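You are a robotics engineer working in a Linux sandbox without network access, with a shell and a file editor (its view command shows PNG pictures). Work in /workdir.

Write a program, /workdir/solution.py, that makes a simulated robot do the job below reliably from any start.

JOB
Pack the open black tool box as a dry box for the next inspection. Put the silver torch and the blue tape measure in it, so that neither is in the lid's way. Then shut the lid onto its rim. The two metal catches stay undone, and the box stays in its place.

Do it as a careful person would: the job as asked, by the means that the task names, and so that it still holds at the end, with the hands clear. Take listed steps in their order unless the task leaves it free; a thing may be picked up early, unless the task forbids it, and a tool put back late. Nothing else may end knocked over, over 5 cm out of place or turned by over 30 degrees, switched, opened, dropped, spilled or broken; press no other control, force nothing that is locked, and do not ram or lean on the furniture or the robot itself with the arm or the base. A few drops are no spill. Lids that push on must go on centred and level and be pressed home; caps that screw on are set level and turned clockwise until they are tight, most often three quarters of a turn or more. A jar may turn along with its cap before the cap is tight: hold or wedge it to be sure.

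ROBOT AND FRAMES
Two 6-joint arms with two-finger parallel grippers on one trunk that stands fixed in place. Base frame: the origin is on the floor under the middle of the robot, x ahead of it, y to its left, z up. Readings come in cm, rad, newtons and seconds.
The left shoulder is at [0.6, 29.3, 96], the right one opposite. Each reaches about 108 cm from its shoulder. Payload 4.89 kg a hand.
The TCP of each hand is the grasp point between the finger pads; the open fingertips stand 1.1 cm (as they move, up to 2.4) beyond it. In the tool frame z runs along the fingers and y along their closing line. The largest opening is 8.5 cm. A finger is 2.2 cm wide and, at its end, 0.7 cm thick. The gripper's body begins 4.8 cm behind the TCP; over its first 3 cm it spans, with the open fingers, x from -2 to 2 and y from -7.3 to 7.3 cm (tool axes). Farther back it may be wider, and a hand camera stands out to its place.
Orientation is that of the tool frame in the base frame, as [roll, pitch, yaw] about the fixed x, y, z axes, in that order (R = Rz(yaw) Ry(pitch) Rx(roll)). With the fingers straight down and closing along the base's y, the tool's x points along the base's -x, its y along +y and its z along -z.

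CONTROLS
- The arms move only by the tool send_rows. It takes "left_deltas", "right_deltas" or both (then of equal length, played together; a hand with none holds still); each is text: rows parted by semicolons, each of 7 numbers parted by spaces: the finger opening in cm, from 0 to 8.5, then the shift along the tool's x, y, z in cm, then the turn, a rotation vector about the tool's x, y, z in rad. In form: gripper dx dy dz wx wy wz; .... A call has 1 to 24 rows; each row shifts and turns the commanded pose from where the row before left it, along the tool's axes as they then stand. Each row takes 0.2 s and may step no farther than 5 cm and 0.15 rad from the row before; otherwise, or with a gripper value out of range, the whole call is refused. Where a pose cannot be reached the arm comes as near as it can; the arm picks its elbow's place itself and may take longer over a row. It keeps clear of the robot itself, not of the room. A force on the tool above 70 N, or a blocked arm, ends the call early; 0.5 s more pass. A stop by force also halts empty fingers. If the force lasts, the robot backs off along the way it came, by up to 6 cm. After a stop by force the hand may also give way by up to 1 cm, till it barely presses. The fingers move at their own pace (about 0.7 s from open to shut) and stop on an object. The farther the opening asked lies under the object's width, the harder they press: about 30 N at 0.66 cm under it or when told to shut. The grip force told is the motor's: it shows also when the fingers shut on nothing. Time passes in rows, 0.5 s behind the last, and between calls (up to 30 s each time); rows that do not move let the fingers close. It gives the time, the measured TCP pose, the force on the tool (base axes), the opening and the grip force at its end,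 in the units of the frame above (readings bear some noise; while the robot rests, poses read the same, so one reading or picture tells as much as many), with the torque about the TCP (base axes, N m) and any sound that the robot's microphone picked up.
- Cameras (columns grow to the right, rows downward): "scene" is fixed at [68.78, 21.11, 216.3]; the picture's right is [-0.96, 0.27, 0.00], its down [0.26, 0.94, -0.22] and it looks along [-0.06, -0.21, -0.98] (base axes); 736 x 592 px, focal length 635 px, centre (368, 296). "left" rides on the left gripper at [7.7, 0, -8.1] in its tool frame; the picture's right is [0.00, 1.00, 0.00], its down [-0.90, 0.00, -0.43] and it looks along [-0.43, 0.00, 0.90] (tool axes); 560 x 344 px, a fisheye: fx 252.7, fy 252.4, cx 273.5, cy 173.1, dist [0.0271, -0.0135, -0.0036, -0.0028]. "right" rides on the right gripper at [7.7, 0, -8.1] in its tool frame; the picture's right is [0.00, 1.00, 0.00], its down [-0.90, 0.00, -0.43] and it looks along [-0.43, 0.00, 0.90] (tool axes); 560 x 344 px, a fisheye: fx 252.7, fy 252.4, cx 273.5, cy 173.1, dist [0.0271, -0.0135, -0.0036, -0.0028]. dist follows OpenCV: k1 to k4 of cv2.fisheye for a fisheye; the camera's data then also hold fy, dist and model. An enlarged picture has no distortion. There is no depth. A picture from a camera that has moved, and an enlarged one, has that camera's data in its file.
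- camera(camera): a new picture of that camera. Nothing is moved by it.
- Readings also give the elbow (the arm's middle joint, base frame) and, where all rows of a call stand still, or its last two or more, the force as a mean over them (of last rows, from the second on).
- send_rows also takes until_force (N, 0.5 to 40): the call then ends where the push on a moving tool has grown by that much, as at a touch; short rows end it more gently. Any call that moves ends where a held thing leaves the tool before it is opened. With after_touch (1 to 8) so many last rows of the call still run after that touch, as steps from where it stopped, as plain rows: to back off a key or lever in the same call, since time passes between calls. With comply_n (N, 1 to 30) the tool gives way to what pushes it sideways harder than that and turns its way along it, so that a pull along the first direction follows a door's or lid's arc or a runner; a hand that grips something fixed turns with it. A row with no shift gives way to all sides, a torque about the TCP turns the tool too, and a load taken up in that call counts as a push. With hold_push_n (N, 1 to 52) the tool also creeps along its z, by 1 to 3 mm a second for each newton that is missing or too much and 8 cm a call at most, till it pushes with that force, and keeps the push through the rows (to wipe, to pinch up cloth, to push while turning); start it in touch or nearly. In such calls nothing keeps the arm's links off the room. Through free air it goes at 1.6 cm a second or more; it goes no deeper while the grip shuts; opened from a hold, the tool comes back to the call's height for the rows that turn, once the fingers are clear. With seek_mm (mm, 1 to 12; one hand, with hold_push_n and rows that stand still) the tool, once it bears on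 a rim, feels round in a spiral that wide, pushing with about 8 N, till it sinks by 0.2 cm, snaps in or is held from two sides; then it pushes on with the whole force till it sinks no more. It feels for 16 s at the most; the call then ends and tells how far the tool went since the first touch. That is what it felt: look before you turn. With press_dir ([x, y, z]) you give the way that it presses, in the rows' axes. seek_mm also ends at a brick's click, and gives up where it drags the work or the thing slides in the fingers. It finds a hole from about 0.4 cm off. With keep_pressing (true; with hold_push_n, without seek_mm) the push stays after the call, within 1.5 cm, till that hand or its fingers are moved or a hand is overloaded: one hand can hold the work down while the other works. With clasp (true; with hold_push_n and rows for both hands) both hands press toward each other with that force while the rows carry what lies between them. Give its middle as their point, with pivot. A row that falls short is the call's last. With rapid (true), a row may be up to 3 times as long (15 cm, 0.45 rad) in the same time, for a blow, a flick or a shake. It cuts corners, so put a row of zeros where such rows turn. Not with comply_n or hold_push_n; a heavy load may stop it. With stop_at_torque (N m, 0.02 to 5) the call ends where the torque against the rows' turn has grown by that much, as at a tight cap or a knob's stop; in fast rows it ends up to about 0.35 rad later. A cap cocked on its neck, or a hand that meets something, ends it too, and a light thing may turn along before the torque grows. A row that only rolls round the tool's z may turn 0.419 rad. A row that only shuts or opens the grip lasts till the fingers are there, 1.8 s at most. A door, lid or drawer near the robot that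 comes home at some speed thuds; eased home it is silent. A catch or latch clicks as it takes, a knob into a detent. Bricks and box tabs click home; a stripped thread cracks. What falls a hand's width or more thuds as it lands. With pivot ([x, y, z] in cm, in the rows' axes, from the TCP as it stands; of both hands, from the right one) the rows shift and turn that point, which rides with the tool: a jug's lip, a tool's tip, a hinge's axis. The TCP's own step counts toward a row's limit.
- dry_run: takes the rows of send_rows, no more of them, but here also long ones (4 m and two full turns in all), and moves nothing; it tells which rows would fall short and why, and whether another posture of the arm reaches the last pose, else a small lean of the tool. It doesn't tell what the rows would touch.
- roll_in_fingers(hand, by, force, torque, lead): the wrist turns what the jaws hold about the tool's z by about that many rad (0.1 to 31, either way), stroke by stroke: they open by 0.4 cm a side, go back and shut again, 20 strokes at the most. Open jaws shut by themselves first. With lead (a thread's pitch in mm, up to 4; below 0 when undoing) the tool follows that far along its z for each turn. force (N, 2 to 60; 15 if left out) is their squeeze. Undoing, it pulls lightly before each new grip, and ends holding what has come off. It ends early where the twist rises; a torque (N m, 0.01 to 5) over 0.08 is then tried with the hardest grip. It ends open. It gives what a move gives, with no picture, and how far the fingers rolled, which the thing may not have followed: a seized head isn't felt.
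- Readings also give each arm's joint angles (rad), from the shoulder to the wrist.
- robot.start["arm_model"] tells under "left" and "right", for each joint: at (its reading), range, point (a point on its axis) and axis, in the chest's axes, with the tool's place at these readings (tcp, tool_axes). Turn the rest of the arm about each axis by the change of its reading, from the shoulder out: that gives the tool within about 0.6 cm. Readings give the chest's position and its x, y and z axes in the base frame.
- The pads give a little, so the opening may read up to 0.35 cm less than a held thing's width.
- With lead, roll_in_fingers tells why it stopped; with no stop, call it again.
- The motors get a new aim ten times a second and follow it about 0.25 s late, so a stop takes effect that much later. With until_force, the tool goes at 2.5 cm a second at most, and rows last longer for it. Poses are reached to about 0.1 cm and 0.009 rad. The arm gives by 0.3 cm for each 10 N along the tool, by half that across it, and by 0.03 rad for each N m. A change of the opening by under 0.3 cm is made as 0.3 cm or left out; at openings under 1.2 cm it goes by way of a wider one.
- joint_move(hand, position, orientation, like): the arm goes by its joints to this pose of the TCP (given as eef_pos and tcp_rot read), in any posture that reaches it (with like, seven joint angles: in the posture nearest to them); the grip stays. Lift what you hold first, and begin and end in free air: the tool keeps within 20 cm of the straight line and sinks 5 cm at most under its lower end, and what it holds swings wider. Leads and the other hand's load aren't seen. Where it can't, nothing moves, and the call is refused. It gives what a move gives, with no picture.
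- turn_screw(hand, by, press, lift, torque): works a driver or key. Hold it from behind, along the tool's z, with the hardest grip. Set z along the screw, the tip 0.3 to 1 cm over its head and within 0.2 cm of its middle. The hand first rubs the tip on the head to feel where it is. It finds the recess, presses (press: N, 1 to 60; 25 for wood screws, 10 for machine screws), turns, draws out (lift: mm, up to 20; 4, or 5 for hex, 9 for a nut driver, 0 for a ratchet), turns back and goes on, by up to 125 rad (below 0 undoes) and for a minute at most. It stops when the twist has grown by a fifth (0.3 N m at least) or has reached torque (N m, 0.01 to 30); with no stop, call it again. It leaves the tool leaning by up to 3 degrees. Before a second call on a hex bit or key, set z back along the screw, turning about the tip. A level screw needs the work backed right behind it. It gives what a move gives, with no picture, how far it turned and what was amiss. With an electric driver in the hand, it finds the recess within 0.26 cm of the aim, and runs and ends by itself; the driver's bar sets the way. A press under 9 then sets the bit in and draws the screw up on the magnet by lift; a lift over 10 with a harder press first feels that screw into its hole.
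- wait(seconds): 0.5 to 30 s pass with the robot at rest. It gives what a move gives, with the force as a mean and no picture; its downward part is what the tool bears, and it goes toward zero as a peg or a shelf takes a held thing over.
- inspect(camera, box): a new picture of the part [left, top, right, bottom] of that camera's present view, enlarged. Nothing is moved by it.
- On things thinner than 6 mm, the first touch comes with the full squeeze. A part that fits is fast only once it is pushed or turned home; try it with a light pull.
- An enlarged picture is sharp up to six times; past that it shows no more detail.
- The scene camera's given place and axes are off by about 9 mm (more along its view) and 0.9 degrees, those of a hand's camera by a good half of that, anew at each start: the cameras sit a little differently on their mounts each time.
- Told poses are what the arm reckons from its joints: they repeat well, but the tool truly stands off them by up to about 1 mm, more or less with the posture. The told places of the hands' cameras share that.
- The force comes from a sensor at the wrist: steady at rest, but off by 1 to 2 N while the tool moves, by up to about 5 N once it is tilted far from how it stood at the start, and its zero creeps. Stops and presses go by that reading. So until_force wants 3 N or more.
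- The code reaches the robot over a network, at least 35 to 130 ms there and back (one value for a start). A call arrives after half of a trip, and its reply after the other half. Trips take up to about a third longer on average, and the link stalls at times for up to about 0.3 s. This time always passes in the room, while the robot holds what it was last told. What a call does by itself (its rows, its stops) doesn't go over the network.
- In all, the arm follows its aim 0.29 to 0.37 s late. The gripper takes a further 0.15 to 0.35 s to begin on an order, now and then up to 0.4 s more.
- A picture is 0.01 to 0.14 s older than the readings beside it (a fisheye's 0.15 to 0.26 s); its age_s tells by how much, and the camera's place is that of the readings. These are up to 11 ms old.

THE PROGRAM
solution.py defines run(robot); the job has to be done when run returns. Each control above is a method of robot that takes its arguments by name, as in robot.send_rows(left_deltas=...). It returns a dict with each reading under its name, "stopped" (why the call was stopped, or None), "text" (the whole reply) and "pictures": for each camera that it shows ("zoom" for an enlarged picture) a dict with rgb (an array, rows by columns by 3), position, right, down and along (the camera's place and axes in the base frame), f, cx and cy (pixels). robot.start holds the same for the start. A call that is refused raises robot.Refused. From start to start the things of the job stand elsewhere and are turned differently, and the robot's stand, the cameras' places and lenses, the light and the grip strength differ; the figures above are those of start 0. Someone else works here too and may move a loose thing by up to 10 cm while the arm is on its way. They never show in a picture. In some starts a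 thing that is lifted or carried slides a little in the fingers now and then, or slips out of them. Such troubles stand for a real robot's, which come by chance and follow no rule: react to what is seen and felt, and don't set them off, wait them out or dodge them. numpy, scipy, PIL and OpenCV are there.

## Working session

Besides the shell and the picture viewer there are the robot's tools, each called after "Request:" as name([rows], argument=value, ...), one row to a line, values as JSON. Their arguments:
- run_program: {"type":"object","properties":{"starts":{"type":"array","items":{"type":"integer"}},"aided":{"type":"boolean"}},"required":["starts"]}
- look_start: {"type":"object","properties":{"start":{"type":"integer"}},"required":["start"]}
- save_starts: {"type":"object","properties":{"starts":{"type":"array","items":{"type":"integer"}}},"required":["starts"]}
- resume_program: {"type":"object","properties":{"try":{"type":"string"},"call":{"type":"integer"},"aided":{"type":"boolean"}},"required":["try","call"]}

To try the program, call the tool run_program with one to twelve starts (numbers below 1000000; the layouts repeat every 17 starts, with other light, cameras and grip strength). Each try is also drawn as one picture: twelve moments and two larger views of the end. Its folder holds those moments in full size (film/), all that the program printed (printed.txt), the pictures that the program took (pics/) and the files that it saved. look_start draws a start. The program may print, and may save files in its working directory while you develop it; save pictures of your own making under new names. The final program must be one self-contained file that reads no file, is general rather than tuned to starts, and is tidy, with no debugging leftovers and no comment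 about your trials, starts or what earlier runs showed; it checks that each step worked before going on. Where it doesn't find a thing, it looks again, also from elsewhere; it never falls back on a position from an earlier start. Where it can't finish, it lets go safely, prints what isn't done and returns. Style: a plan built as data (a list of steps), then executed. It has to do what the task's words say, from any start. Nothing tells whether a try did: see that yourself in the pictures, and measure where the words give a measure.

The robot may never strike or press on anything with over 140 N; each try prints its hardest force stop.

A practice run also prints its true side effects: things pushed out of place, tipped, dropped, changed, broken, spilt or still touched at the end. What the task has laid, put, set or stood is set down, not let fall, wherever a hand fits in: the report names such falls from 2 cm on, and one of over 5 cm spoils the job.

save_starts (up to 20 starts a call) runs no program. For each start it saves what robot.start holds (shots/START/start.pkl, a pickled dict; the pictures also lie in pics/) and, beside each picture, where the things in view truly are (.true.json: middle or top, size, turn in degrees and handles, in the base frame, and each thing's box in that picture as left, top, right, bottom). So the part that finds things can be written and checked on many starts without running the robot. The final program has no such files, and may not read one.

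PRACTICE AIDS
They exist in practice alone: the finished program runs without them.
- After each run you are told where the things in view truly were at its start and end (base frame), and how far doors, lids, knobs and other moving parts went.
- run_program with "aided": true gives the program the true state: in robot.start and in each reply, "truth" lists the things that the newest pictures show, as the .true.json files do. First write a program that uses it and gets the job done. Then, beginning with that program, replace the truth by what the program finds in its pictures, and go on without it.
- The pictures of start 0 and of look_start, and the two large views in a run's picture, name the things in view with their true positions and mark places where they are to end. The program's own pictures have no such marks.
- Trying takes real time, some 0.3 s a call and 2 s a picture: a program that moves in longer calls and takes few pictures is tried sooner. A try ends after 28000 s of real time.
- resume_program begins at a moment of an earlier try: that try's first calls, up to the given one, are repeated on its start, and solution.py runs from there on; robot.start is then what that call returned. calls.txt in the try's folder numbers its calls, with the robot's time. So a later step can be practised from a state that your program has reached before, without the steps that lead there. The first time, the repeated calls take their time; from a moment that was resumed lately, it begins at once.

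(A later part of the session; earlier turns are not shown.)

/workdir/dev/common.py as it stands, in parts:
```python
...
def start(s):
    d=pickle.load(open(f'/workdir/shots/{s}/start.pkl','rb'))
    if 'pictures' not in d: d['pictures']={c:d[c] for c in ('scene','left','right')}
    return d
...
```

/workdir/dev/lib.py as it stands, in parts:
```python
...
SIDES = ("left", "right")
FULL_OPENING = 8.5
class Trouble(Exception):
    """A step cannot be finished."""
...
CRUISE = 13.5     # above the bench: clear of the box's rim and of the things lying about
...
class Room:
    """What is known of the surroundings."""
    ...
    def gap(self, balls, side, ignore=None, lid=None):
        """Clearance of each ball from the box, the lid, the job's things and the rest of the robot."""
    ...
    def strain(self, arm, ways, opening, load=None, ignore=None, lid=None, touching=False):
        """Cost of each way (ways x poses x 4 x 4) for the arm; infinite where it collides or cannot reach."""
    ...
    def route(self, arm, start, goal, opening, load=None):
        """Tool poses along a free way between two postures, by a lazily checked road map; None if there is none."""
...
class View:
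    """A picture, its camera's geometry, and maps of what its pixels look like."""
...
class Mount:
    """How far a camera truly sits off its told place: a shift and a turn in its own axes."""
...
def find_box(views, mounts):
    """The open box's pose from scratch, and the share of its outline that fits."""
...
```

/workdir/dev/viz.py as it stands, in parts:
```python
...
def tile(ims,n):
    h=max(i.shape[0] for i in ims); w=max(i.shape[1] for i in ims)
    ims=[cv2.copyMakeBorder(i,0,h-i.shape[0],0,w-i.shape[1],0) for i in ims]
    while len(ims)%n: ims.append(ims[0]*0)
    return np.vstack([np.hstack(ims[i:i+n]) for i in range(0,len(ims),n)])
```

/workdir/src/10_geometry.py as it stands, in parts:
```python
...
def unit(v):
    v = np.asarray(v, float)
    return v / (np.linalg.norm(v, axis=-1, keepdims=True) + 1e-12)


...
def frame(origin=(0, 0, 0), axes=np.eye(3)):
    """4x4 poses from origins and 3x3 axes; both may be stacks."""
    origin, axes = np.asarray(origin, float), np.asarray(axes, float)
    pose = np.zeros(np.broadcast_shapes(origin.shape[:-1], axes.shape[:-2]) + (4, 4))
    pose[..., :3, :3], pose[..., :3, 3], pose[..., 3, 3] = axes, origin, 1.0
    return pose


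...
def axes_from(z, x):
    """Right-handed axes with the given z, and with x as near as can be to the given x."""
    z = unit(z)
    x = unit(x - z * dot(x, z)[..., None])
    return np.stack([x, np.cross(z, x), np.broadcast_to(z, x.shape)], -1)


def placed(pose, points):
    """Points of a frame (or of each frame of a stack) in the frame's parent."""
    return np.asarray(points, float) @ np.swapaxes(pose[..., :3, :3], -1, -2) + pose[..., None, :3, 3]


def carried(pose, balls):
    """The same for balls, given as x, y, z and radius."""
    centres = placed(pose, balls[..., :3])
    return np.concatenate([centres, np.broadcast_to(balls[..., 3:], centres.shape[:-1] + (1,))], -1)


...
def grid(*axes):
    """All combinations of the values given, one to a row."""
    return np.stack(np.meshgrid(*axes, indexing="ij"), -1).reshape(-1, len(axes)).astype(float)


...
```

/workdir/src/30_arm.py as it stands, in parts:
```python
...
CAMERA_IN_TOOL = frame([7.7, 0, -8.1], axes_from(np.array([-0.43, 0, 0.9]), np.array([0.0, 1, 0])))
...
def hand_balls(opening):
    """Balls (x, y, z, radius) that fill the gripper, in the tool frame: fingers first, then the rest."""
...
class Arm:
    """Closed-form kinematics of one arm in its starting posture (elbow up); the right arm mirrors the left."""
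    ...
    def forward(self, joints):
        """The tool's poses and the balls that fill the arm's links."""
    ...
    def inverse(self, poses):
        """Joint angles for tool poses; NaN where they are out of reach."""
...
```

```bash
cd /workdir; cat src/60_view.py src/65_findbox.py; cat dev/common.py dev/viz.py dev/build.sh dev/mini.py dev/t6.py
```

```text
# ---------------------------------------------------------------- pictures


def ramp(value, zero, one):
    return np.clip((value - zero) / (one - zero), 0, 1)


class View:
    """A picture, its camera's geometry, and maps of what its pixels look like."""

    def __init__(self, picture, mount, robot_balls):
        self.told = frame(picture["position"], axes_from(picture["along"], np.array(picture["right"])))
        self.mount = mount
        self.focal = np.array([picture["f"], picture.get("fy", picture["f"])])
        self.centre = np.array([picture["cx"], picture["cy"]]) - 0.5
        self.dist = picture["dist"] if picture.get("model") == "fisheye" else None
        self.rgb = np.asarray(picture["rgb"])
        self.clear = self.unhidden(robot_balls)
        self.maps = self.classify()

    @property
    def pose(self):
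        return self.told @ self.mount.pose

    def pixels(self, points, pose=None):
        seen = local(self.pose if pose is None else pose, points)
        if self.dist is None:
            return self.centre + self.focal * seen[..., :2] / np.maximum(seen[..., 2:], 1e-3)
        angle = np.minimum(np.arctan2(np.hypot(seen[..., 0], seen[..., 1]), seen[..., 2]), 1.4)
        radius = angle * np.polyval([*self.dist[::-1], 1], angle ** 2)
        return self.centre + self.focal * unit(seen[..., :2]) * radius[..., None]

    def on_level(self, pixels, height):
        """Where the rays of these pixels meet a level plane."""
        flat = (np.asarray(pixels, float) - self.centre) / self.focal
        rays = np.concatenate([flat, np.ones_like(flat[..., :1])], -1)
        if self.dist is not None:
            angles = np.linspace(0, 1.4, 200)
            angle = np.interp(np.linalg.norm(flat, axis=-1), angles * np.polyval([*self.dist[::-1], 1], angles ** 2), angles)
            rays = np.concatenate([unit(flat) * np.sin(angle)[..., None], np.cos(angle)[..., None]], -1)
        rays, eye = rays @ self.pose[:3, :3].T, self.pose[:3, 3]
        return eye + rays * (height - eye[2]) / np.minimum(rays[..., 2:], -1e-3)

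    def sample(self, image, pixels):
        """Values of a map at fractional pixels; zero outside the picture."""
        return ndimage.map_coordinates(image, [pixels[..., 1], pixels[..., 0]], order=1)

    def unhidden(self, balls):
        """1 where neither the robot nor the lens's rim hides the scene."""
        clear = np.ones(self.rgb.shape[:2], np.float32)
        if self.dist is not None:
            rows, columns = np.indices(clear.shape)
            clear[np.hypot(columns - self.centre[0], rows - self.centre[1]) > 1.05 * self.focal[0]] = 0
        seen = local(self.pose, balls[:, :3])
        far = np.linalg.norm(seen, axis=1)
        for (u, v), radius, distance, depth in zip(self.pixels(balls[:, :3]), balls[:, 3], far, seen[:, 2]):
            if depth > radius + 1:
                size = self.focal[0] * ((radius + 0.7) / distance + 0.012)
                cv2.circle(clear, (int(u), int(v)), int(size), 0, -1)
        return clear

    def classify(self):
        """Maps from 0 to 1, scaled by the bench's own colour so that the light drops out."""
        smooth = cv2.GaussianBlur(self.rgb.astype(np.float32), (0, 0), 0.7)
        red, green, blue = np.moveaxis(np.log(smooth + 12), -1, 0)
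        warmth, tint, light = red - blue, green - (red + blue) / 2, np.exp((red + green + blue) / 3) - 12
        wood = (self.clear > 0) & (warmth > 0.24) & (light > 70)
        wood_warmth, wood_light = 0.38, 150.0
        if wood.sum() > 2000:
            wood &= light >= np.percentile(light[wood], 60)
            wood_warmth, wood_light = np.median(warmth[wood]), np.median(light[wood])
        warmth, light = warmth / wood_warmth, light / wood_light
        grey = ramp(warmth, 0.8, 0.45)
        neutral = grey * ramp(warmth, -0.7, -0.35) * ramp(tint, 0.12, 0.07)
        return {"grey": grey, "red": smooth[..., 0], "light": light,
                "black": neutral * ramp(light, 0.8, 0.55),
                "silver": neutral * ramp(light, 0.35, 0.65),
                "blue": ramp(warmth, -0.35, -0.85) * ramp(tint, 0.02, -0.02)}

    def without(self, parts):
        """The map of unhidden pixels, less those that these convex parts cover."""
        clear = self.clear.copy()
        for part in parts:
            pixels = self.pixels(np.vstack([part, outline(part, self.pose[:3, 3])]))
            cv2.fillConvexPoly(clear, cv2.convexHull(np.round(pixels).astype(np.int32)), 0)
        return clear


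def across_sight(points, eye, towards):
    """Points projected from the eye onto a plane that faces it."""
    seen = (points - eye) @ axes_from(towards - eye, np.array([0.8, 0.6, 0.01]))
    return (seen[:, :2] / np.maximum(seen[:, 2:], 1e-3)).astype(np.float32)


def outline(part, eye, step=1.0):
    """Points all round the outline of a convex part, as the eye sees it."""
    corners = part[cv2.convexHull(across_sight(part, eye, part.mean(0)), returnPoints=False)[:, 0]]
    corners = np.vstack([corners, corners[:1]])
    along = np.concatenate([[0], np.cumsum(np.linalg.norm(np.diff(corners, axis=0), axis=1))])
    return np.column_stack([np.interp(np.arange(0, along[-1], step), along, column) for column in corners.T])


class Mount:
    """How far a camera truly sits off its told place: a shift and a turn in its own axes."""

    def __init__(self, shift_spread, turn_spread):
        self.spread = np.array([*shift_spread, *[np.radians(turn_spread)] * 3])
        self.error = np.zeros(6)

    @property
    def pose(self):
        return frame(self.error[:3], Rotation.from_rotvec(self.error[3:]).as_matrix())


# ---------------------------------------------------------------- finding the box

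BENCH_GUESS = 93.0     # a bench of working height; the outline fit measures it


def box_guesses(views, count=6):
    """Rough poses at which black fills the open box's shape, with silver where its catches would be."""
    shell = np.vstack([grid([-18.5, -6, 6, 18.5], [-9.3, 0, 8], [1.5, 11.5]),
                       placed(lid_pose(np.eye(4), LID_OPEN), grid([-18.5, -6, 6, 18.5], [-20.5, -11, -3], [0.5, 4.2]))])
    catches = grid([-CATCH_X, CATCH_X], [-13.5], [9])
    spots = grid(np.arange(45, 96, 2.0), np.arange(-40, 41, 2.0), np.radians(np.arange(0, 360, 8)))
    poses = standing(spots[:, 0], spots[:, 1], BENCH_GUESS, spots[:, 2])
    score = np.zeros(len(poses))
    for view in views:
        blur = 0.9 * view.focal[0] / np.linalg.norm(view.pose[:3, 3] - [70, 0, 105])
        for colour, points, weight in (("black", shell, 1.0), ("silver", catches, 0.25)):
            evidence = cv2.GaussianBlur((view.maps[colour] - 0.6) * view.clear, (0, 0), blur)
            alive = score >= np.percentile(score, 80)
            score[alive] += weight * (view.sample(evidence, view.pixels(placed(poses[alive], points))).mean(-1) + 1)
    guesses = []
    for _ in range(count):
        best = np.argmax(score)
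        guesses.append(poses[best])
        score[(np.linalg.norm(spots[:, :2] - spots[best, :2], axis=1) < 7) & (np.cos(spots[:, 2] - spots[best, 2]) > 0.93)] = -9
    return guesses


def match_outline(view, box, angle, reach):
    """Edges of the picture within `reach` cm of the box's outline.

    Gives outline points in the box's frame, the edge pixel and the outward normal for each,
    and the number of outline points that were in view.
    """
    eye, parts, found, in_view = view.pose[:3, 3], box_parts(box, angle), [], 0
    fittings = box_fittings(box, angle)
    for part, other in zip(parts, parts[::-1]):
        points = outline(part, eye)
        pixels = view.pixels(points)
        normal = unit(np.roll(pixels, -1, 0) - np.roll(pixels, 1, 0)) @ [[0, -1], [1, 0]]
        normal *= np.sign(dot(normal, pixels - view.pixels(part.mean(0))).sum())
        span = np.maximum(reach * view.focal[0] / np.linalg.norm(points - eye, axis=1), 2.5)
        free = cv2.erode(view.without([other] + fittings), np.ones((5, 5)), borderValue=0)
        keep = view.sample(free, pixels) > 0.99
        in_view += keep.sum()
        points, pixels, normal, span = points[keep], pixels[keep], normal[keep], span[keep]
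        steps = np.arange(-np.ceil(span.max(initial=3)) - 1, np.ceil(span.max(initial=3)) + 1.1, 0.5)
        line = pixels[:, None] + steps[:, None] * normal[:, None]
        inner, outer = (view.sample(view.maps["red"], line + side * normal[:, None]) for side in (-0.8, 0.8))
        believable = (view.sample(view.maps["black"], line - 2.5 * normal[:, None]) * view.sample(view.clear, line)
                      * (1 - 0.8 * view.sample(view.maps["black"], line + 2.5 * normal[:, None])))
        rise = np.maximum(outer - inner, 0)
        merit = rise * believable * np.exp(-0.5 * (steps / span[:, None]) ** 2) * (np.abs(steps) <= span[:, None])
        peak = merit.argmax(1)
        weight = np.maximum(rise - 0.5 * rise[np.arange(len(peak)), peak][:, None], 0) * (np.abs(steps - steps[peak, None]) < 1.6)
        offset = (weight * steps).sum(1) / (weight.sum(1) + 1e-9)
        found.append(np.hstack([local(box, points), pixels + offset[:, None] * normal, normal])[merit.max(1) > 7])
    found = np.vstack(found)
    return found[:, :3], found[:, 3:5], found[:, 5:], in_view


def fit_box(views, box, angle, reaches, mounts=()):
    """Fit the box's pose, and with it the given camera mounts, to its outline; also gives the share of it that fits."""
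    state = np.concatenate([box[:3, 3], [yaw_of(box)]] + [mount.error for mount in mounts])
    prior = np.concatenate([state[:2], [BENCH_GUESS if mounts else state[2]], state[3:4], np.zeros(6 * len(mounts))])
    spread = np.concatenate([[20, 20, 1.5 if mounts else 0.01, 1]] + [mount.spread for mount in mounts])

    def misses(trial):
        for number, mount in enumerate(mounts):
            mount.error = trial[4 + 6 * number:10 + 6 * number]
        return np.concatenate([dot(view.pixels(placed(standing(*trial[:4]), points)) - pixels, normals)
                               for view, (points, pixels, normals, _) in zip(views, matches)])

    for reach in reaches:
        matches = [match_outline(view, standing(*state[:4]), angle, reach) for view in views]
        for _ in range(3):
            miss = misses(state)
            slopes = np.column_stack([(misses(state + 1e-4 * step) - miss) / 1e-4 for step in np.eye(len(state))])
            weight = 0.15 / (1 + (miss / (0.4 + 1.5 * reach)) ** 2) ** 2
            normal = slopes.T @ (weight[:, None] * slopes) + np.diag(spread ** -2.0)
            state = state - np.linalg.solve(normal, slopes.T @ (weight * miss) + (state - prior) / spread ** 2)
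        miss = misses(state)
    return standing(*state[:4]), np.sum(np.abs(miss) < 1.2) / max(sum(match[3] for match in matches), 40)


def find_box(views, mounts):
    """The open box's pose from scratch, and the share of its outline that fits."""
    results = []
    for guess in box_guesses(views):
        for mount in mounts:
            mount.error = np.zeros(6)
        box, support = fit_box(views, guess, LID_OPEN, (4, 3, 2, 1, 0.5), mounts)
        results.append((support, box, [mount.error for mount in mounts]))
    support, box, errors = max(results, key=lambda result: result[0])
    for mount, error in zip(mounts, errors):
        mount.error = error
    return box, support


import sys,json,pickle,time; sys.path.insert(0,'/workdir/dev')
from lib import *
np.set_printoptions(precision=2,suppress=True,linewidth=160)
def start(s):
    d=pickle.load(open(f'/workdir/shots/{s}/start.pkl','rb'))
    if 'pictures' not in d: d['pictures']={c:d[c] for c in ('scene','left','right')}
    return d
def truth(s):
    T={}
    for c in ['scene','left','right']:
        for t in json.load(open(f'/workdir/shots/{s}/pics/000_{c}.true.json'))['things']: T[t['name']]=t
    return T
def tpose(t): return frame([*t['centre'][:2],t['foot_top_z'][0]],turn(UP,np.radians(t['yaw'])))
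def home(arm): return frame(np.array([28,50,130.])*arm.mirror,np.diag([-1.,1,-1]))
def mkroom(box,torch,tape,arms):
    r=Room(); r.box=box; r.things={'torch':Sighting(FORMS["torch"][0],torch),'tape measure':Sighting(FORMS["tape measure"][0],tape)}
    for h,a in arms.items(): 
        p,l=a.forward(a.inverse(home(a))); r.arms[h]=np.vstack([l[::2],carried(p,np.array([[0,0,-4,7.],[0,0,-13,7]]))])
    return r
def reading_balls(d,arms):
    out=[]
    for h,a in arms.items():
        P=frame(d[h+'_eef_pos'],Rotation.from_euler('xyz',d[h+'_tcp_rot']).as_matrix())
        out+=[a.forward(np.delete(d[h+'_joint angles'],2))[1],carried(P,hand_balls(d[h+'_grip_width']))]
    return np.vstack(out)
def start_views(s):
    d=start(s); arms={h:Arm(h,d) for h in SIDES}; b=reading_balls(d,arms)
    return {c:View(d['pictures'][c],Mount([.9,.9,1.3],.9) if c=='scene' else Mount([.5,.5,.5],.5),b) for c in ('scene','left','right')}
import cv2,json,glob,numpy as np
def load(png):
    c=json.load(open(png[:-4]+'.json'))
    for k in ('position','right','down','along'): c[k]=np.array(c[k],float)
    c['rgb']=cv2.imread(png)[:,:,::-1].copy(); return c
def proj(c,P):
    d=np.asarray(P,float)-c['position']; x,y,z=d@c['right'],d@c['down'],d@c['along']
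    if c.get('model')=='fisheye':
        r=np.hypot(x,y)+1e-9; t=np.arctan2(r,z); k=c['dist']; td=t*(1+k[0]*t**2+k[1]*t**4+k[2]*t**6+k[3]*t**8)
        return np.stack([c['cx']+c['f']*td*x/r,c['cy']+c['fy']*td*y/r],-1)
    return np.stack([c['cx']+c['f']*x/z,c['cy']+c['f']*y/z],-1)
def rect(c,o,u,v,ur,vr,s=20,grid=True,gain=1.0,gamma=0.6):
    a=np.arange(ur[0],ur[1],1/s); b=np.arange(vr[1],vr[0],-1/s); A,B=np.meshgrid(a,b)
    P=np.array(o)+A[...,None]*np.array(u)+B[...,None]*np.array(v)
    uv=proj(c,P).astype(np.float32)-0.5
    im=cv2.remap(c['rgb'][:,:,::-1].copy(),uv[...,0],uv[...,1],cv2.INTER_LINEAR)
    im=np.clip(255*gain*(im/255.)**gamma,0,255).astype(np.uint8)
    if grid:
        ov=im.copy()
        for g in range(int(np.ceil(ur[0]/2))*2,int(ur[1])+1,2):
            x=int(round((g-ur[0])*s)); cv2.line(ov,(x,0),(x,im.shape[0]),(0,255,0),1); cv2.putText(im,str(g),(x+2,12),0,0.4,(0,255,255)); cv2.putText(ov,str(g),(x+2,12),0,0.4,(0,255,255))
        for g in range(int(np.ceil(vr[0]/2))*2,int(vr[1])+1,2):
            y=int(round((vr[1]-g)*s)); cv2.line(ov,(0,y),(im.shape[1],y),(0,255,0),1); cv2.putText(im,str(g),(2,y-2),0,0.4,(0,255,255)); cv2.putText(ov,str(g),(2,y-2),0,0.4,(0,255,255))
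        im=cv2.addWeighted(im,0.75,ov,0.25,0)
    return im
def tile(ims,n):
    h=max(i.shape[0] for i in ims); w=max(i.shape[1] for i in ims)
    ims=[cv2.copyMakeBorder(i,0,h-i.shape[0],0,w-i.shape[1],0) for i in ims]
    while len(ims)%n: ims.append(ims[0]*0)
    return np.vstack([np.hstack(ims[i:i+n]) for i in range(0,len(ims),n)])
#!/bin/bash
cd /workdir; cat src/[0-9]*.py > dev/lib.py; cp dev/lib.py solution.py; for f in "$@"; do cat $f >> solution.py; done
import numpy as np, pickle
from scipy.spatial.transform import Rotation as Rot
def rpy(a): return Rot.from_euler('xyz',a).as_matrix()
def look_rot(z, xhint):
    z=np.array(z,float); z/=np.linalg.norm(z); x=np.array(xhint,float); x-=z*(x@z); x/=np.linalg.norm(x)
    return np.stack([x,np.cross(z,x),z],1)
class M:
    def __init__(s,robot):
        s.r=robot; s.last=robot.start; s.grip={'left':8.5,'right':8.5}
    def pose(s,h): return np.array(s.last[h+'_eef_pos']),rpy(s.last[h+'_tcp_rot'])
    def path(s,h,poses,grip=None,step=4.0,ang=0.14,**kw):
        if grip is not None: s.grip[h]=grip
        p,R=s.pose(h); rows=[]
        for p1,R1 in poses:
            p1=np.array(p1,float)
            rv=Rot.from_matrix(R.T@R1).as_rotvec()
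            n=int(max(1,np.ceil(np.linalg.norm(p1-p)/step),np.ceil(np.linalg.norm(rv)/ang)))
            d=(p1-p)/n
            for i in range(n):
                rows.append(' '.join('%.4f'%v for v in [s.grip[h],*(R.T@d),*(rv/n)]))
                R=R@Rot.from_rotvec(rv/n).as_matrix()
            p=p1
        for i in range(0,len(rows),24):
            s.last=s.r.send_rows(**{h+'_deltas':'; '.join(rows[i:i+24])},**kw)
            if s.last['stopped']: print('STOP',s.last['stopped']); break
        return s.last
    def go(s,h,p,R,**kw): return s.path(h,[(p,R)],**kw)
def truth(d):
    T=d['truth']
    if isinstance(T,dict): T=T.get('things',T)
    return {t['name']:t for t in T}
CAMP=np.array([7.7,0,-8.1]); CAMR=np.array([[0,1,0],[-0.902,0,-0.4316],[-0.4316,0,0.902]]).T
def cam_pose(pos,along,down):
    z=np.array(along,float); z/=np.linalg.norm(z); y=np.array(down,float); y-=z*(y@z); y/=np.linalg.norm(y)
    Rc=np.stack([np.cross(y,z),y,z],1); R=Rot.from_matrix(Rc@CAMR.T).as_matrix()
    return np.array(pos)-R@CAMP,R
def brief(r,h): return (r['time_s'],r[h+'_eef_pos'],r[h+'_ft_force'],r[h+'_grip_width'],r['stopped'])
from common import *
for s in range(34):
    V=start_views(s); T=truth(s); B=tpose(T['tool box']); t=time.time(); vs=list(V.values())
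    G=box_guesses(vs); t1=time.time()
    def err(b): return np.array([*(b[:3,3]-B[:3,3]),np.degrees((yaw_of(b)-yaw_of(B)+np.pi)%(2*np.pi)-np.pi)])
    o=[]
    for g in G:
        for v in vs: v.mount.error=np.zeros(6)
        b,sup=fit_box(vs,g,LID_OPEN,(4,3,2,1,0.5),[v.mount for v in vs]); o.append((sup,b))
    k=max(range(len(o)),key=lambda i:o[i][0])
    print(s,k,err(G[0]),err(o[k][1]),np.array([x[0] for x in o]),'%.1f %.1f'%(t1-t,time.time()-t1),flush=True)
```

```bash
cd /workdir; ls runs | head -30; ls runs/* | head -60; ls view; cat shots/0/pics/000_scene.true.json | head -c 3000; cat shots/0/pics/000_left.json
```

```text
002_start9
003_start9
004_start3
005_start3
006_start10
008_start10
runs/002_start9:
calls.txt
film
film.png
pics
printed.txt
solution.py

runs/003_start9:
calls.txt
film
film.png
pics
printed.txt
solution.py

runs/004_start3:
calls.txt
film
film.png
pics
printed.txt
solution.py

runs/005_start3:
calls.txt
film
film.png
pics
printed.txt
solution.py

runs/006_start10:
calls.txt
film
film.png
pics
printed.txt
solution.py

runs/008_start10:
calls.txt
film
film.png
pics
printed.txt
solution.py
a.png
m0.png
m1.png
m2.png
{"time_s": 0.0, "things": [{"name": "torch", "centre": [71.0, -37.2, 95.2], "size": [16.7, 4.4, 4.4], "yaw": 143.0, "tilt": 0, "foot_top_z": [93.0, 97.4], "handles": [[72.9, -38.5, 94.8]], "box": [231, 149, 310, 190]}, {"name": "tool box", "centre": [72.6, -3.0, 99.1], "size": [40.0, 21.5, 12.3], "yaw": -88.0, "tilt": 0, "foot_top_z": [93.0, 105.3], "box": [214, 202, 384, 441]}, {"name": "tape measure", "centre": [61.6, 36.6, 96.3], "size": [7.2, 3.2, 6.7], "yaw": -46.0, "tilt": 1, "foot_top_z": [93.0, 99.7], "box": [393, 497, 436, 534]}, {"name": "tool box lid", "centre": [90.6, -2.4, 114.8], "handles": [[89.8, -2.4, 126.3]], "moves":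 "turns", "axis": [-0.03, 1.0, 0.0], "pivot": [83.6, -2.6, 105.4], "now": 105.0, "shut_open": [0.0, 105.0], "box": [120, 200, 267, 464]}, {"name": "right tool box catch", "centre": [59.9, -14.6, 101.4], "handles": [[58.0, -14.7, 100.5]], "moves": "turns", "axis": [0.03, -1.0, 0.0], "pivot": [62.6, -14.6, 102.5], "now": 90.0, "shut_open": [0.0, 90.0], "box": [333, 232, 363, 258]}, {"name": "left tool box catch", "centre": [59.2, 7.7, 101.4], "handles": [[57.3, 7.7, 100.5]], "moves": "turns", "axis": [0.03, -1.0, 0.0], "pivot": [61.8, 7.8, 102.5], "now": 90.0, "shut_open": [0.0, 90.0], "box": [368, 343, 400, 370]}]}{"position": [28.26, 14.95, 145.95], "right": [0.0008, 1.0, -0.0], "down": [0.902, -0.0006, 0.4316], "along": [0.4316, -0.0004, -0.902], "f": 252.7, "cx": 273.5, "cy": 173.1, "fy": 252.4, "dist": [0.0271, -0.0135, -0.0036, -0.0028], "model": "fisheye", "age_s": 0.226}
```

View /workdir/start0/pics/000_scene.png

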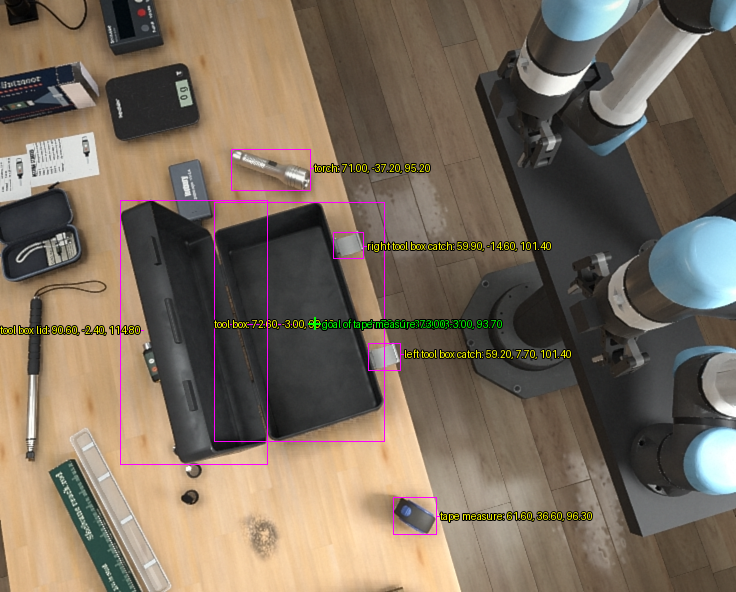

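View /workdir/start0/pics/000_left.png

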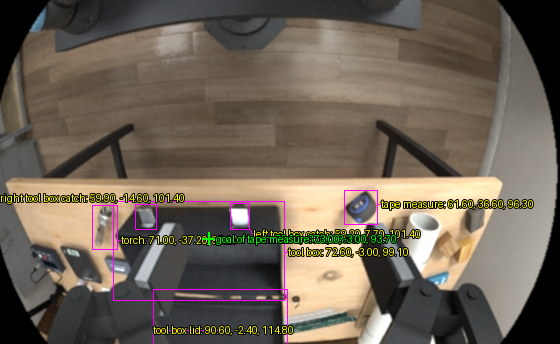

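```bash
cd /workdir; cat > src/70_body.py <<'EOF'
# ---------------------------------------------------------------- moving

ROWS_A_CALL = 24


def paced(poses, openings, step, angle):
    """The way through these poses, cut into even rows of at most this step and angle."""
    moves = np.linalg.inv(poses[:-1]) @ poses[1:]
    spins = Rotation.from_matrix(moves[:, :3, :3]).as_rotvec()
    rows = np.maximum(np.linalg.norm(moves[:, :3, 3], axis=1) / step, np.linalg.norm(spins, axis=1) / angle)
    rows = np.concatenate([[0], np.cumsum(np.maximum(rows, np.abs(np.diff(openings))) + 1e-6)])
    at = np.interp(np.linspace(0, rows[-1], int(np.ceil(rows[-1])) + 1)[1:], rows, np.arange(len(poses)))
    leg = np.minimum(at.astype(int), len(moves) - 1)
    part = (at - leg)[:, None]
    return (poses[leg] @ frame(part * moves[leg, :3, 3], Rotation.from_rotvec(part * spins[leg]).as_matrix()),
            np.interp(at, np.arange(len(poses)), openings))


class Body:
    """The robot's arms: their readings, and moves along given tool poses."""

    def __init__(self, robot, room):
        self.robot, self.room = robot, room
        self.arms = {side: Arm(side, robot.start) for side in SIDES}
        self.asked = dict.fromkeys(SIDES, FULL_OPENING)
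        self.note(robot.start)

    def note(self, reading):
        self.reading = reading
        for side, arm in self.arms.items():
            hand = carried(self.pose(side), np.array([[0, 0, -4, 7.0], [2, 0, -13, 8.0]]))
            self.room.arms[side] = np.vstack([arm.forward(self.joints(side))[1][::2], hand])

    def pose(self, side):
        return frame(self.reading[side + "_eef_pos"], Rotation.from_euler("xyz", self.reading[side + "_tcp_rot"]).as_matrix())

    def joints(self, side):
        return np.delete(self.reading[side + "_joint angles"], 2)

    def width(self, side):
        return self.reading[side + "_grip_width"]

    def force(self, side):
        return np.array(self.reading[side + "_ft_force"])

    def balls(self):
        """Balls that fill both arms and hands."""
        return np.vstack([part for side, arm in self.arms.items() for part in (
            arm.forward(self.joints(side))[1], carried(self.pose(side), hand_balls(self.width(side))))])

    def send(self, side, poses, openings, **options):
        """One call that takes the tool through these poses, a row each; gives why it was stopped, or None."""
        moves = np.linalg.inv(np.concatenate([self.pose(side)[None], poses[:-1]])) @ poses
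        rows = np.column_stack([openings, moves[:, :3, 3], Rotation.from_matrix(moves[:, :3, :3]).as_rotvec()])
        text = "; ".join(" ".join(f"{value:.4f}" for value in row) for row in rows)
        self.note(self.robot.send_rows(**{side + "_deltas": text}, **options))
        self.asked[side] = openings[-1]
        return self.reading["stopped"]

    def follow(self, side, poses, openings=None, step=3.5, angle=0.12, **options):
        """Take the tool through these poses; gives why it was stopped, or None."""
        poses = np.concatenate([self.pose(side)[None], np.reshape(poses, (-1, 4, 4))])
        openings = np.broadcast_to(self.asked[side] if openings is None else openings, len(poses) - 1)
        poses, openings = paced(poses, np.concatenate([openings[:1], openings]), step, angle)
        poses, openings = np.concatenate([poses, poses[-1:]]), np.append(openings, openings[-1])
        for part in np.array_split(np.arange(len(poses)), -(-len(poses) // ROWS_A_CALL)):
            stopped = self.send(side, poses[part], openings[part], **options)
            if stopped or np.linalg.norm(self.pose(side)[:3, 3] - poses[part[-1], :3, 3]) > 1.2:
                return stopped or "fell short"
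        return None

    def grip(self, side, opening):
        """Move the fingers and give them time to get there."""
        return self.send(side, np.stack([self.pose(side)] * 3), np.full(3, float(opening)))

    def travel(self, side, goal, load=None):
        """Go to a pose in free air by a free route; gives why it was stopped, or None."""
        arm = self.arms[side]
        way = self.room.route(arm, self.joints(side), arm.inverse(goal), self.width(side), load)
        if way is None:
            return "no free route"
        return self.follow(side, way[1:], step=3.5 if load is None else 2.5, angle=0.12 if load is None else 0.1)

    def park(self, side):
        """Take a hand out of the way, beside its shoulder."""
        home = frame([28, 50, 130] * self.arms[side].mirror, np.diag([-1.0, 1, -1]))
        if np.linalg.norm(self.pose(side)[:3, 3] - home[:3, 3]) > 2:
            stopped = self.travel(side, home)
            if stopped:
                raise Trouble(f"the {side} arm did not get out of the way ({stopped})")


EOF
cat > src/75_eyes.py <<'EOF'
# ---------------------------------------------------------------- looking

GAZE = unit([-0.2, 0, 1])     # in the tool frame: the middle of what its camera sees beside the fingers


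def viewpoints(room, arm, target, distances):
    """Tool poses in free air from which the arm's camera sees a point, and the cost of each."""
    far, tilt, bearing, spin = grid(distances, np.radians([10, 25, 40, 55]), np.radians(np.arange(0, 360, 30)),
                                    np.radians(np.arange(0, 360, 30))).T
    sight = np.column_stack([np.sin(tilt) * np.cos(bearing), np.sin(tilt) * np.sin(bearing), -np.cos(tilt)])
    axes = axes_from(sight, np.column_stack([np.cos(spin), np.sin(spin), 0 * spin])) @ axes_from(GAZE, np.eye(3)[0]).T
    poses = frame(target - far[:, None] * sight - axes @ CAMERA_IN_TOOL[:3, 3], axes)
    hands = carried(poses, hand_balls(FULL_OPENING))
    roomy = (hands[..., 2] - hands[..., 3]).min(-1) > room.bench + CRUISE
    roomy &= (room.gap(hands, arm.side).min(-1) > 5) & (np.abs(poses[:, 1, 3]) < 62) & (poses[:, 0, 3] > 25)
    cost = room.strain(arm, poses[roomy, None], FULL_OPENING)
    return poses[roomy][cost < 0.5], cost[cost < 0.5]


class Eyes:
    """The cameras, with what has been learnt about their mounts."""

    def __init__(self, body):
        self.body = body
        self.mounts = {"scene": Mount([0.9, 0.9, 1.3], 0.9), **{side: Mount([0.5, 0.5, 0.5], 0.5) for side in SIDES}}

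    def first_views(self):
        return [View(self.body.robot.start["pictures"][camera], mount, self.body.balls())
                for camera, mount in self.mounts.items()]

    def look(self, camera):
        return View(self.body.robot.camera(camera=camera)["pictures"][camera], self.mounts[camera], self.body.balls())

    def look_round(self, side, target, distances, count):
        """Views of a point by one hand's camera, from places and with turns as unlike as the arm allows."""
        arm, views, taken = self.body.arms[side], [], []
        poses, cost = viewpoints(self.body.room, arm, target, distances)
        for _ in range(min(count, len(poses))):
            worth = -cost - 0.05 * np.abs(arm.inverse(poses) - self.body.joints(side)).sum(-1)
            if taken:
                worth += np.min([np.linalg.norm(poses[:, :3, 3] - pose[:3, 3], axis=1).clip(0, 30) / 30
                                 + np.linalg.norm(poses[:, :3, 0] - pose[:3, 0], axis=1).clip(0, 1.5) for pose in taken], 0)
            taken.append(poses[np.argmax(worth)])
            if not self.body.travel(side, taken[-1]):
                views.append(self.look(side))
        return views


EOF
cat > dev/hook.py <<'EOF'


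# ---- dev hook
import pickle as _pickle, time as _time, traceback as _tb
class _Spy:
    def __init__(s, robot):
        s._r = robot; s.start = robot.start; s.Refused = robot.Refused; s.log = []
    def __getattr__(s, name):
        f = getattr(s._r, name)
        def call(**kw):
            r = f(**kw); s.log.append((name, kw, r))
            if r.get('stopped'): print('   [stopped]', len(s.log), r['stopped'])
            if 'heard' in r.get('text', ''): print('   [heard]', len(s.log), [l for l in r['text'].split('\n') if 'heard' in l])
            return r
        return call
_run = run
def run(robot):
    np.set_printoptions(precision=2, suppress=True, linewidth=160)
    spy = _Spy(robot); t = _time.process_time()
    try: _run(spy)
    except Exception: print(_tb.format_exc())
    print('cpu %.1f calls %d' % (_time.process_time() - t, len(spy.log)))
    _pickle.dump((robot.start, spy.log), open('log.pkl', 'wb'))
EOF
cat > dev/x1.py <<'EOF'
def run(robot):
    room = Room(); body = Body(robot, room); eyes = Eyes(body)
    views = eyes.first_views()
    room.box, support = find_box(views, list(eyes.mounts.values()))
    print(room.box[:3, 3], support)
    T = {t['name']: t for t in robot.start['truth']}
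    for side in SIDES: body.park(side)
    eyes.look('scene')
    for side, name in zip(SIDES, ('tape measure', 'torch')):
        v = eyes.look_round(side, placed(room.box, [[0, 3, 10]])[0], [40, 48], 3)
        print(side, len(v), body.reading['time_s'])
        if name in T:
            v = eyes.look_round(side, np.array(T[name]['centre']), [25, 32], 2)
        print(side, len(v), body.reading['time_s'])
        body.park(side)
EOF
dev/build.sh dev/x1.py dev/hook.py; python -c "import solution"
```

```text
(no output)
```

Request:
run_program(starts=[0,9], aided=true)

```text
start 0: the program ran to its end; ended at 69 s after 27 calls; force stops 0; side effects: none; picture: runs/009_start0/film.png
truly, at the start (base frame, cm): torch middle [71.0, -37.2, 95.2], turned 143.0 degrees; tool box middle [72.6, -3.0, 99.1], turned -88.0 degrees; tape measure middle [61.6, 36.6, 96.3], turned -46.0 degrees; tool box lid middle [90.6, -2.4, 114.8], turned to 105.0 degrees (shut 0.0, open 105.0); right tool box catch middle [59.9, -14.6, 101.4], turned to 90.0 degrees (shut 0.0, open 90.0); left tool box catch middle [59.2, 7.7, 101.4], turned to 90.0 degrees (shut 0.0, open 90.0)
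truly, at the end (base frame, cm): torch middle [71.0, -37.2, 95.2], turned 143.0 degrees; tool box middle [72.6, -3.0, 99.1], turned -88.0 degrees; tape measure middle [61.6, 36.6, 96.3], turned -46.0 degrees; tool box lid middle [90.6, -2.4, 114.8], turned to 105.0 degrees (shut 0.0, open 105.0)
truly, parts that move: tool box lid turns from 0 (shut) to 105 (open) degrees: 105 at the start, 105 to 105 on the way, 105 at the end; right tool box catch turns from 0 (shut) to 90 (open) degrees: 90 at the start, 90 to 90 on the way, 90 at the end; left tool box catch turns from 0 (shut) to 90 (open) degrees: 90 at the start, 90 to 90 on the way, 90 at the end; long carton flap turns from 0 (shut) to 150 (open) degrees: 104.9 at the start, 104.9 to 104.9 on the way, 104.9 at the end; kitchen scale tare button slides from 0 (shut) to 2 (open) mm: -0 at the start, -0 to -0 on the way, -0 at the end
[73.75 -3.49 92.66] 0.8566666666666667
left 3 27.1
left 2 34.7
right 3 55.6
right 2 63.0
cpu 7.1 calls 27

start 9: the program ran to its end; ended at 70 s after 28 calls; force stops 0; side effects: none; picture: runs/009_start9/film.png
truly, at the start (base frame, cm): torch middle [59.9, -29.0, 95.2], turned 19.0 degrees; tool box middle [68.4, -7.6, 99.1], turned 177.0 degrees; tape measure middle [76.8, 16.7, 96.3], turned -58.0 degrees; tool box lid middle [67.4, -25.6, 114.8], turned to 105.0 degrees (shut 0.0, open 105.0); right tool box catch middle [58.0, 6.1, 101.4], turned to 90.0 degrees (shut 0.0, open 90.0)
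truly, at the end (base frame, cm): torch middle [59.9, -29.0, 95.2], turned 19.0 degrees; tool box middle [68.4, -7.6, 99.1], turned 177.0 degrees; tape measure middle [76.8, 16.7, 96.3], turned -58.0 degrees; tool box lid middle [67.4, -25.6, 114.8], turned to 105.0 degrees (shut 0.0, open 105.0)
truly, parts that move: tool box lid turns from 0 (shut) to 105 (open) degrees: 105 at the start, 105 to 105 on the way, 105 at the end; right tool box catch turns from 0 (shut) to 90 (open) degrees: 90 at the start, 90 to 90 on the way, 90 at the end; left tool box catch turns from 0 (shut) to 90 (open) degrees: 90 at the start, 90 to 90 on the way, 90 at the end; camera power button slides from 0 (shut) to 2 (open) mm: -0 at the start, -0 to -0 on the way, -0 at the end; camera light button slides from 0 (shut) to 2 (open) mm: -0 at the start, -0 to -0 on the way, -0 at the end; long carton flap turns from 0 (shut) to 150 (open) degrees: 104.9 at the start, 104.9 to 104.9 on the way, 104.9 at the end
[68.72 -7.99 91.76] 0.6426592797783933
left 3 27.1
left 2 35.9
right 3 55.6
right 2 66.4
cpu 8.1 calls 28
```

```bash
cd /workdir; ls runs/009_start0 runs/009_start0/pics; cat > dev/sheet.py <<'EOF'
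import sys,glob,cv2
from viz import tile
d=sys.argv[1]; fs=sorted(glob.glob(d+'/pics/*.png')); 
a,b=(int(sys.argv[2]),int(sys.argv[3])) if len(sys.argv)>3 else (0,999)
fs=[f for f in fs if 'scene' not in f and a<=int(f.split('/')[-1][:3])<=b]
ims=[]
for f in fs:
    im=cv2.imread(f); cv2.putText(im,f.split('/')[-1],(5,20),0,0.6,(0,255,0),2); ims.append(im)
cv2.imwrite('/workdir/view/a.png',tile(ims,3))
EOF
cd dev; python sheet.py ../runs/009_start0
```

```text
runs/009_start0:
calls.txt
film
film.png
log.pkl
pics
printed.txt
solution.py

runs/009_start0/pics:
000_left.json
000_left.png
000_right.json
000_right.png
000_scene.json
000_scene.png
004_scene.json
004_scene.png
006_left.json
006_left.png
009_left.json
009_left.png
013_left.json
013_left.png
015_left.json
015_left.png
018_left.json
018_left.png
022_right.json
022_right.png
024_right.json
024_right.png
028_right.json
028_right.png
031_right.json
031_right.png
033_right.json
033_right.png
```

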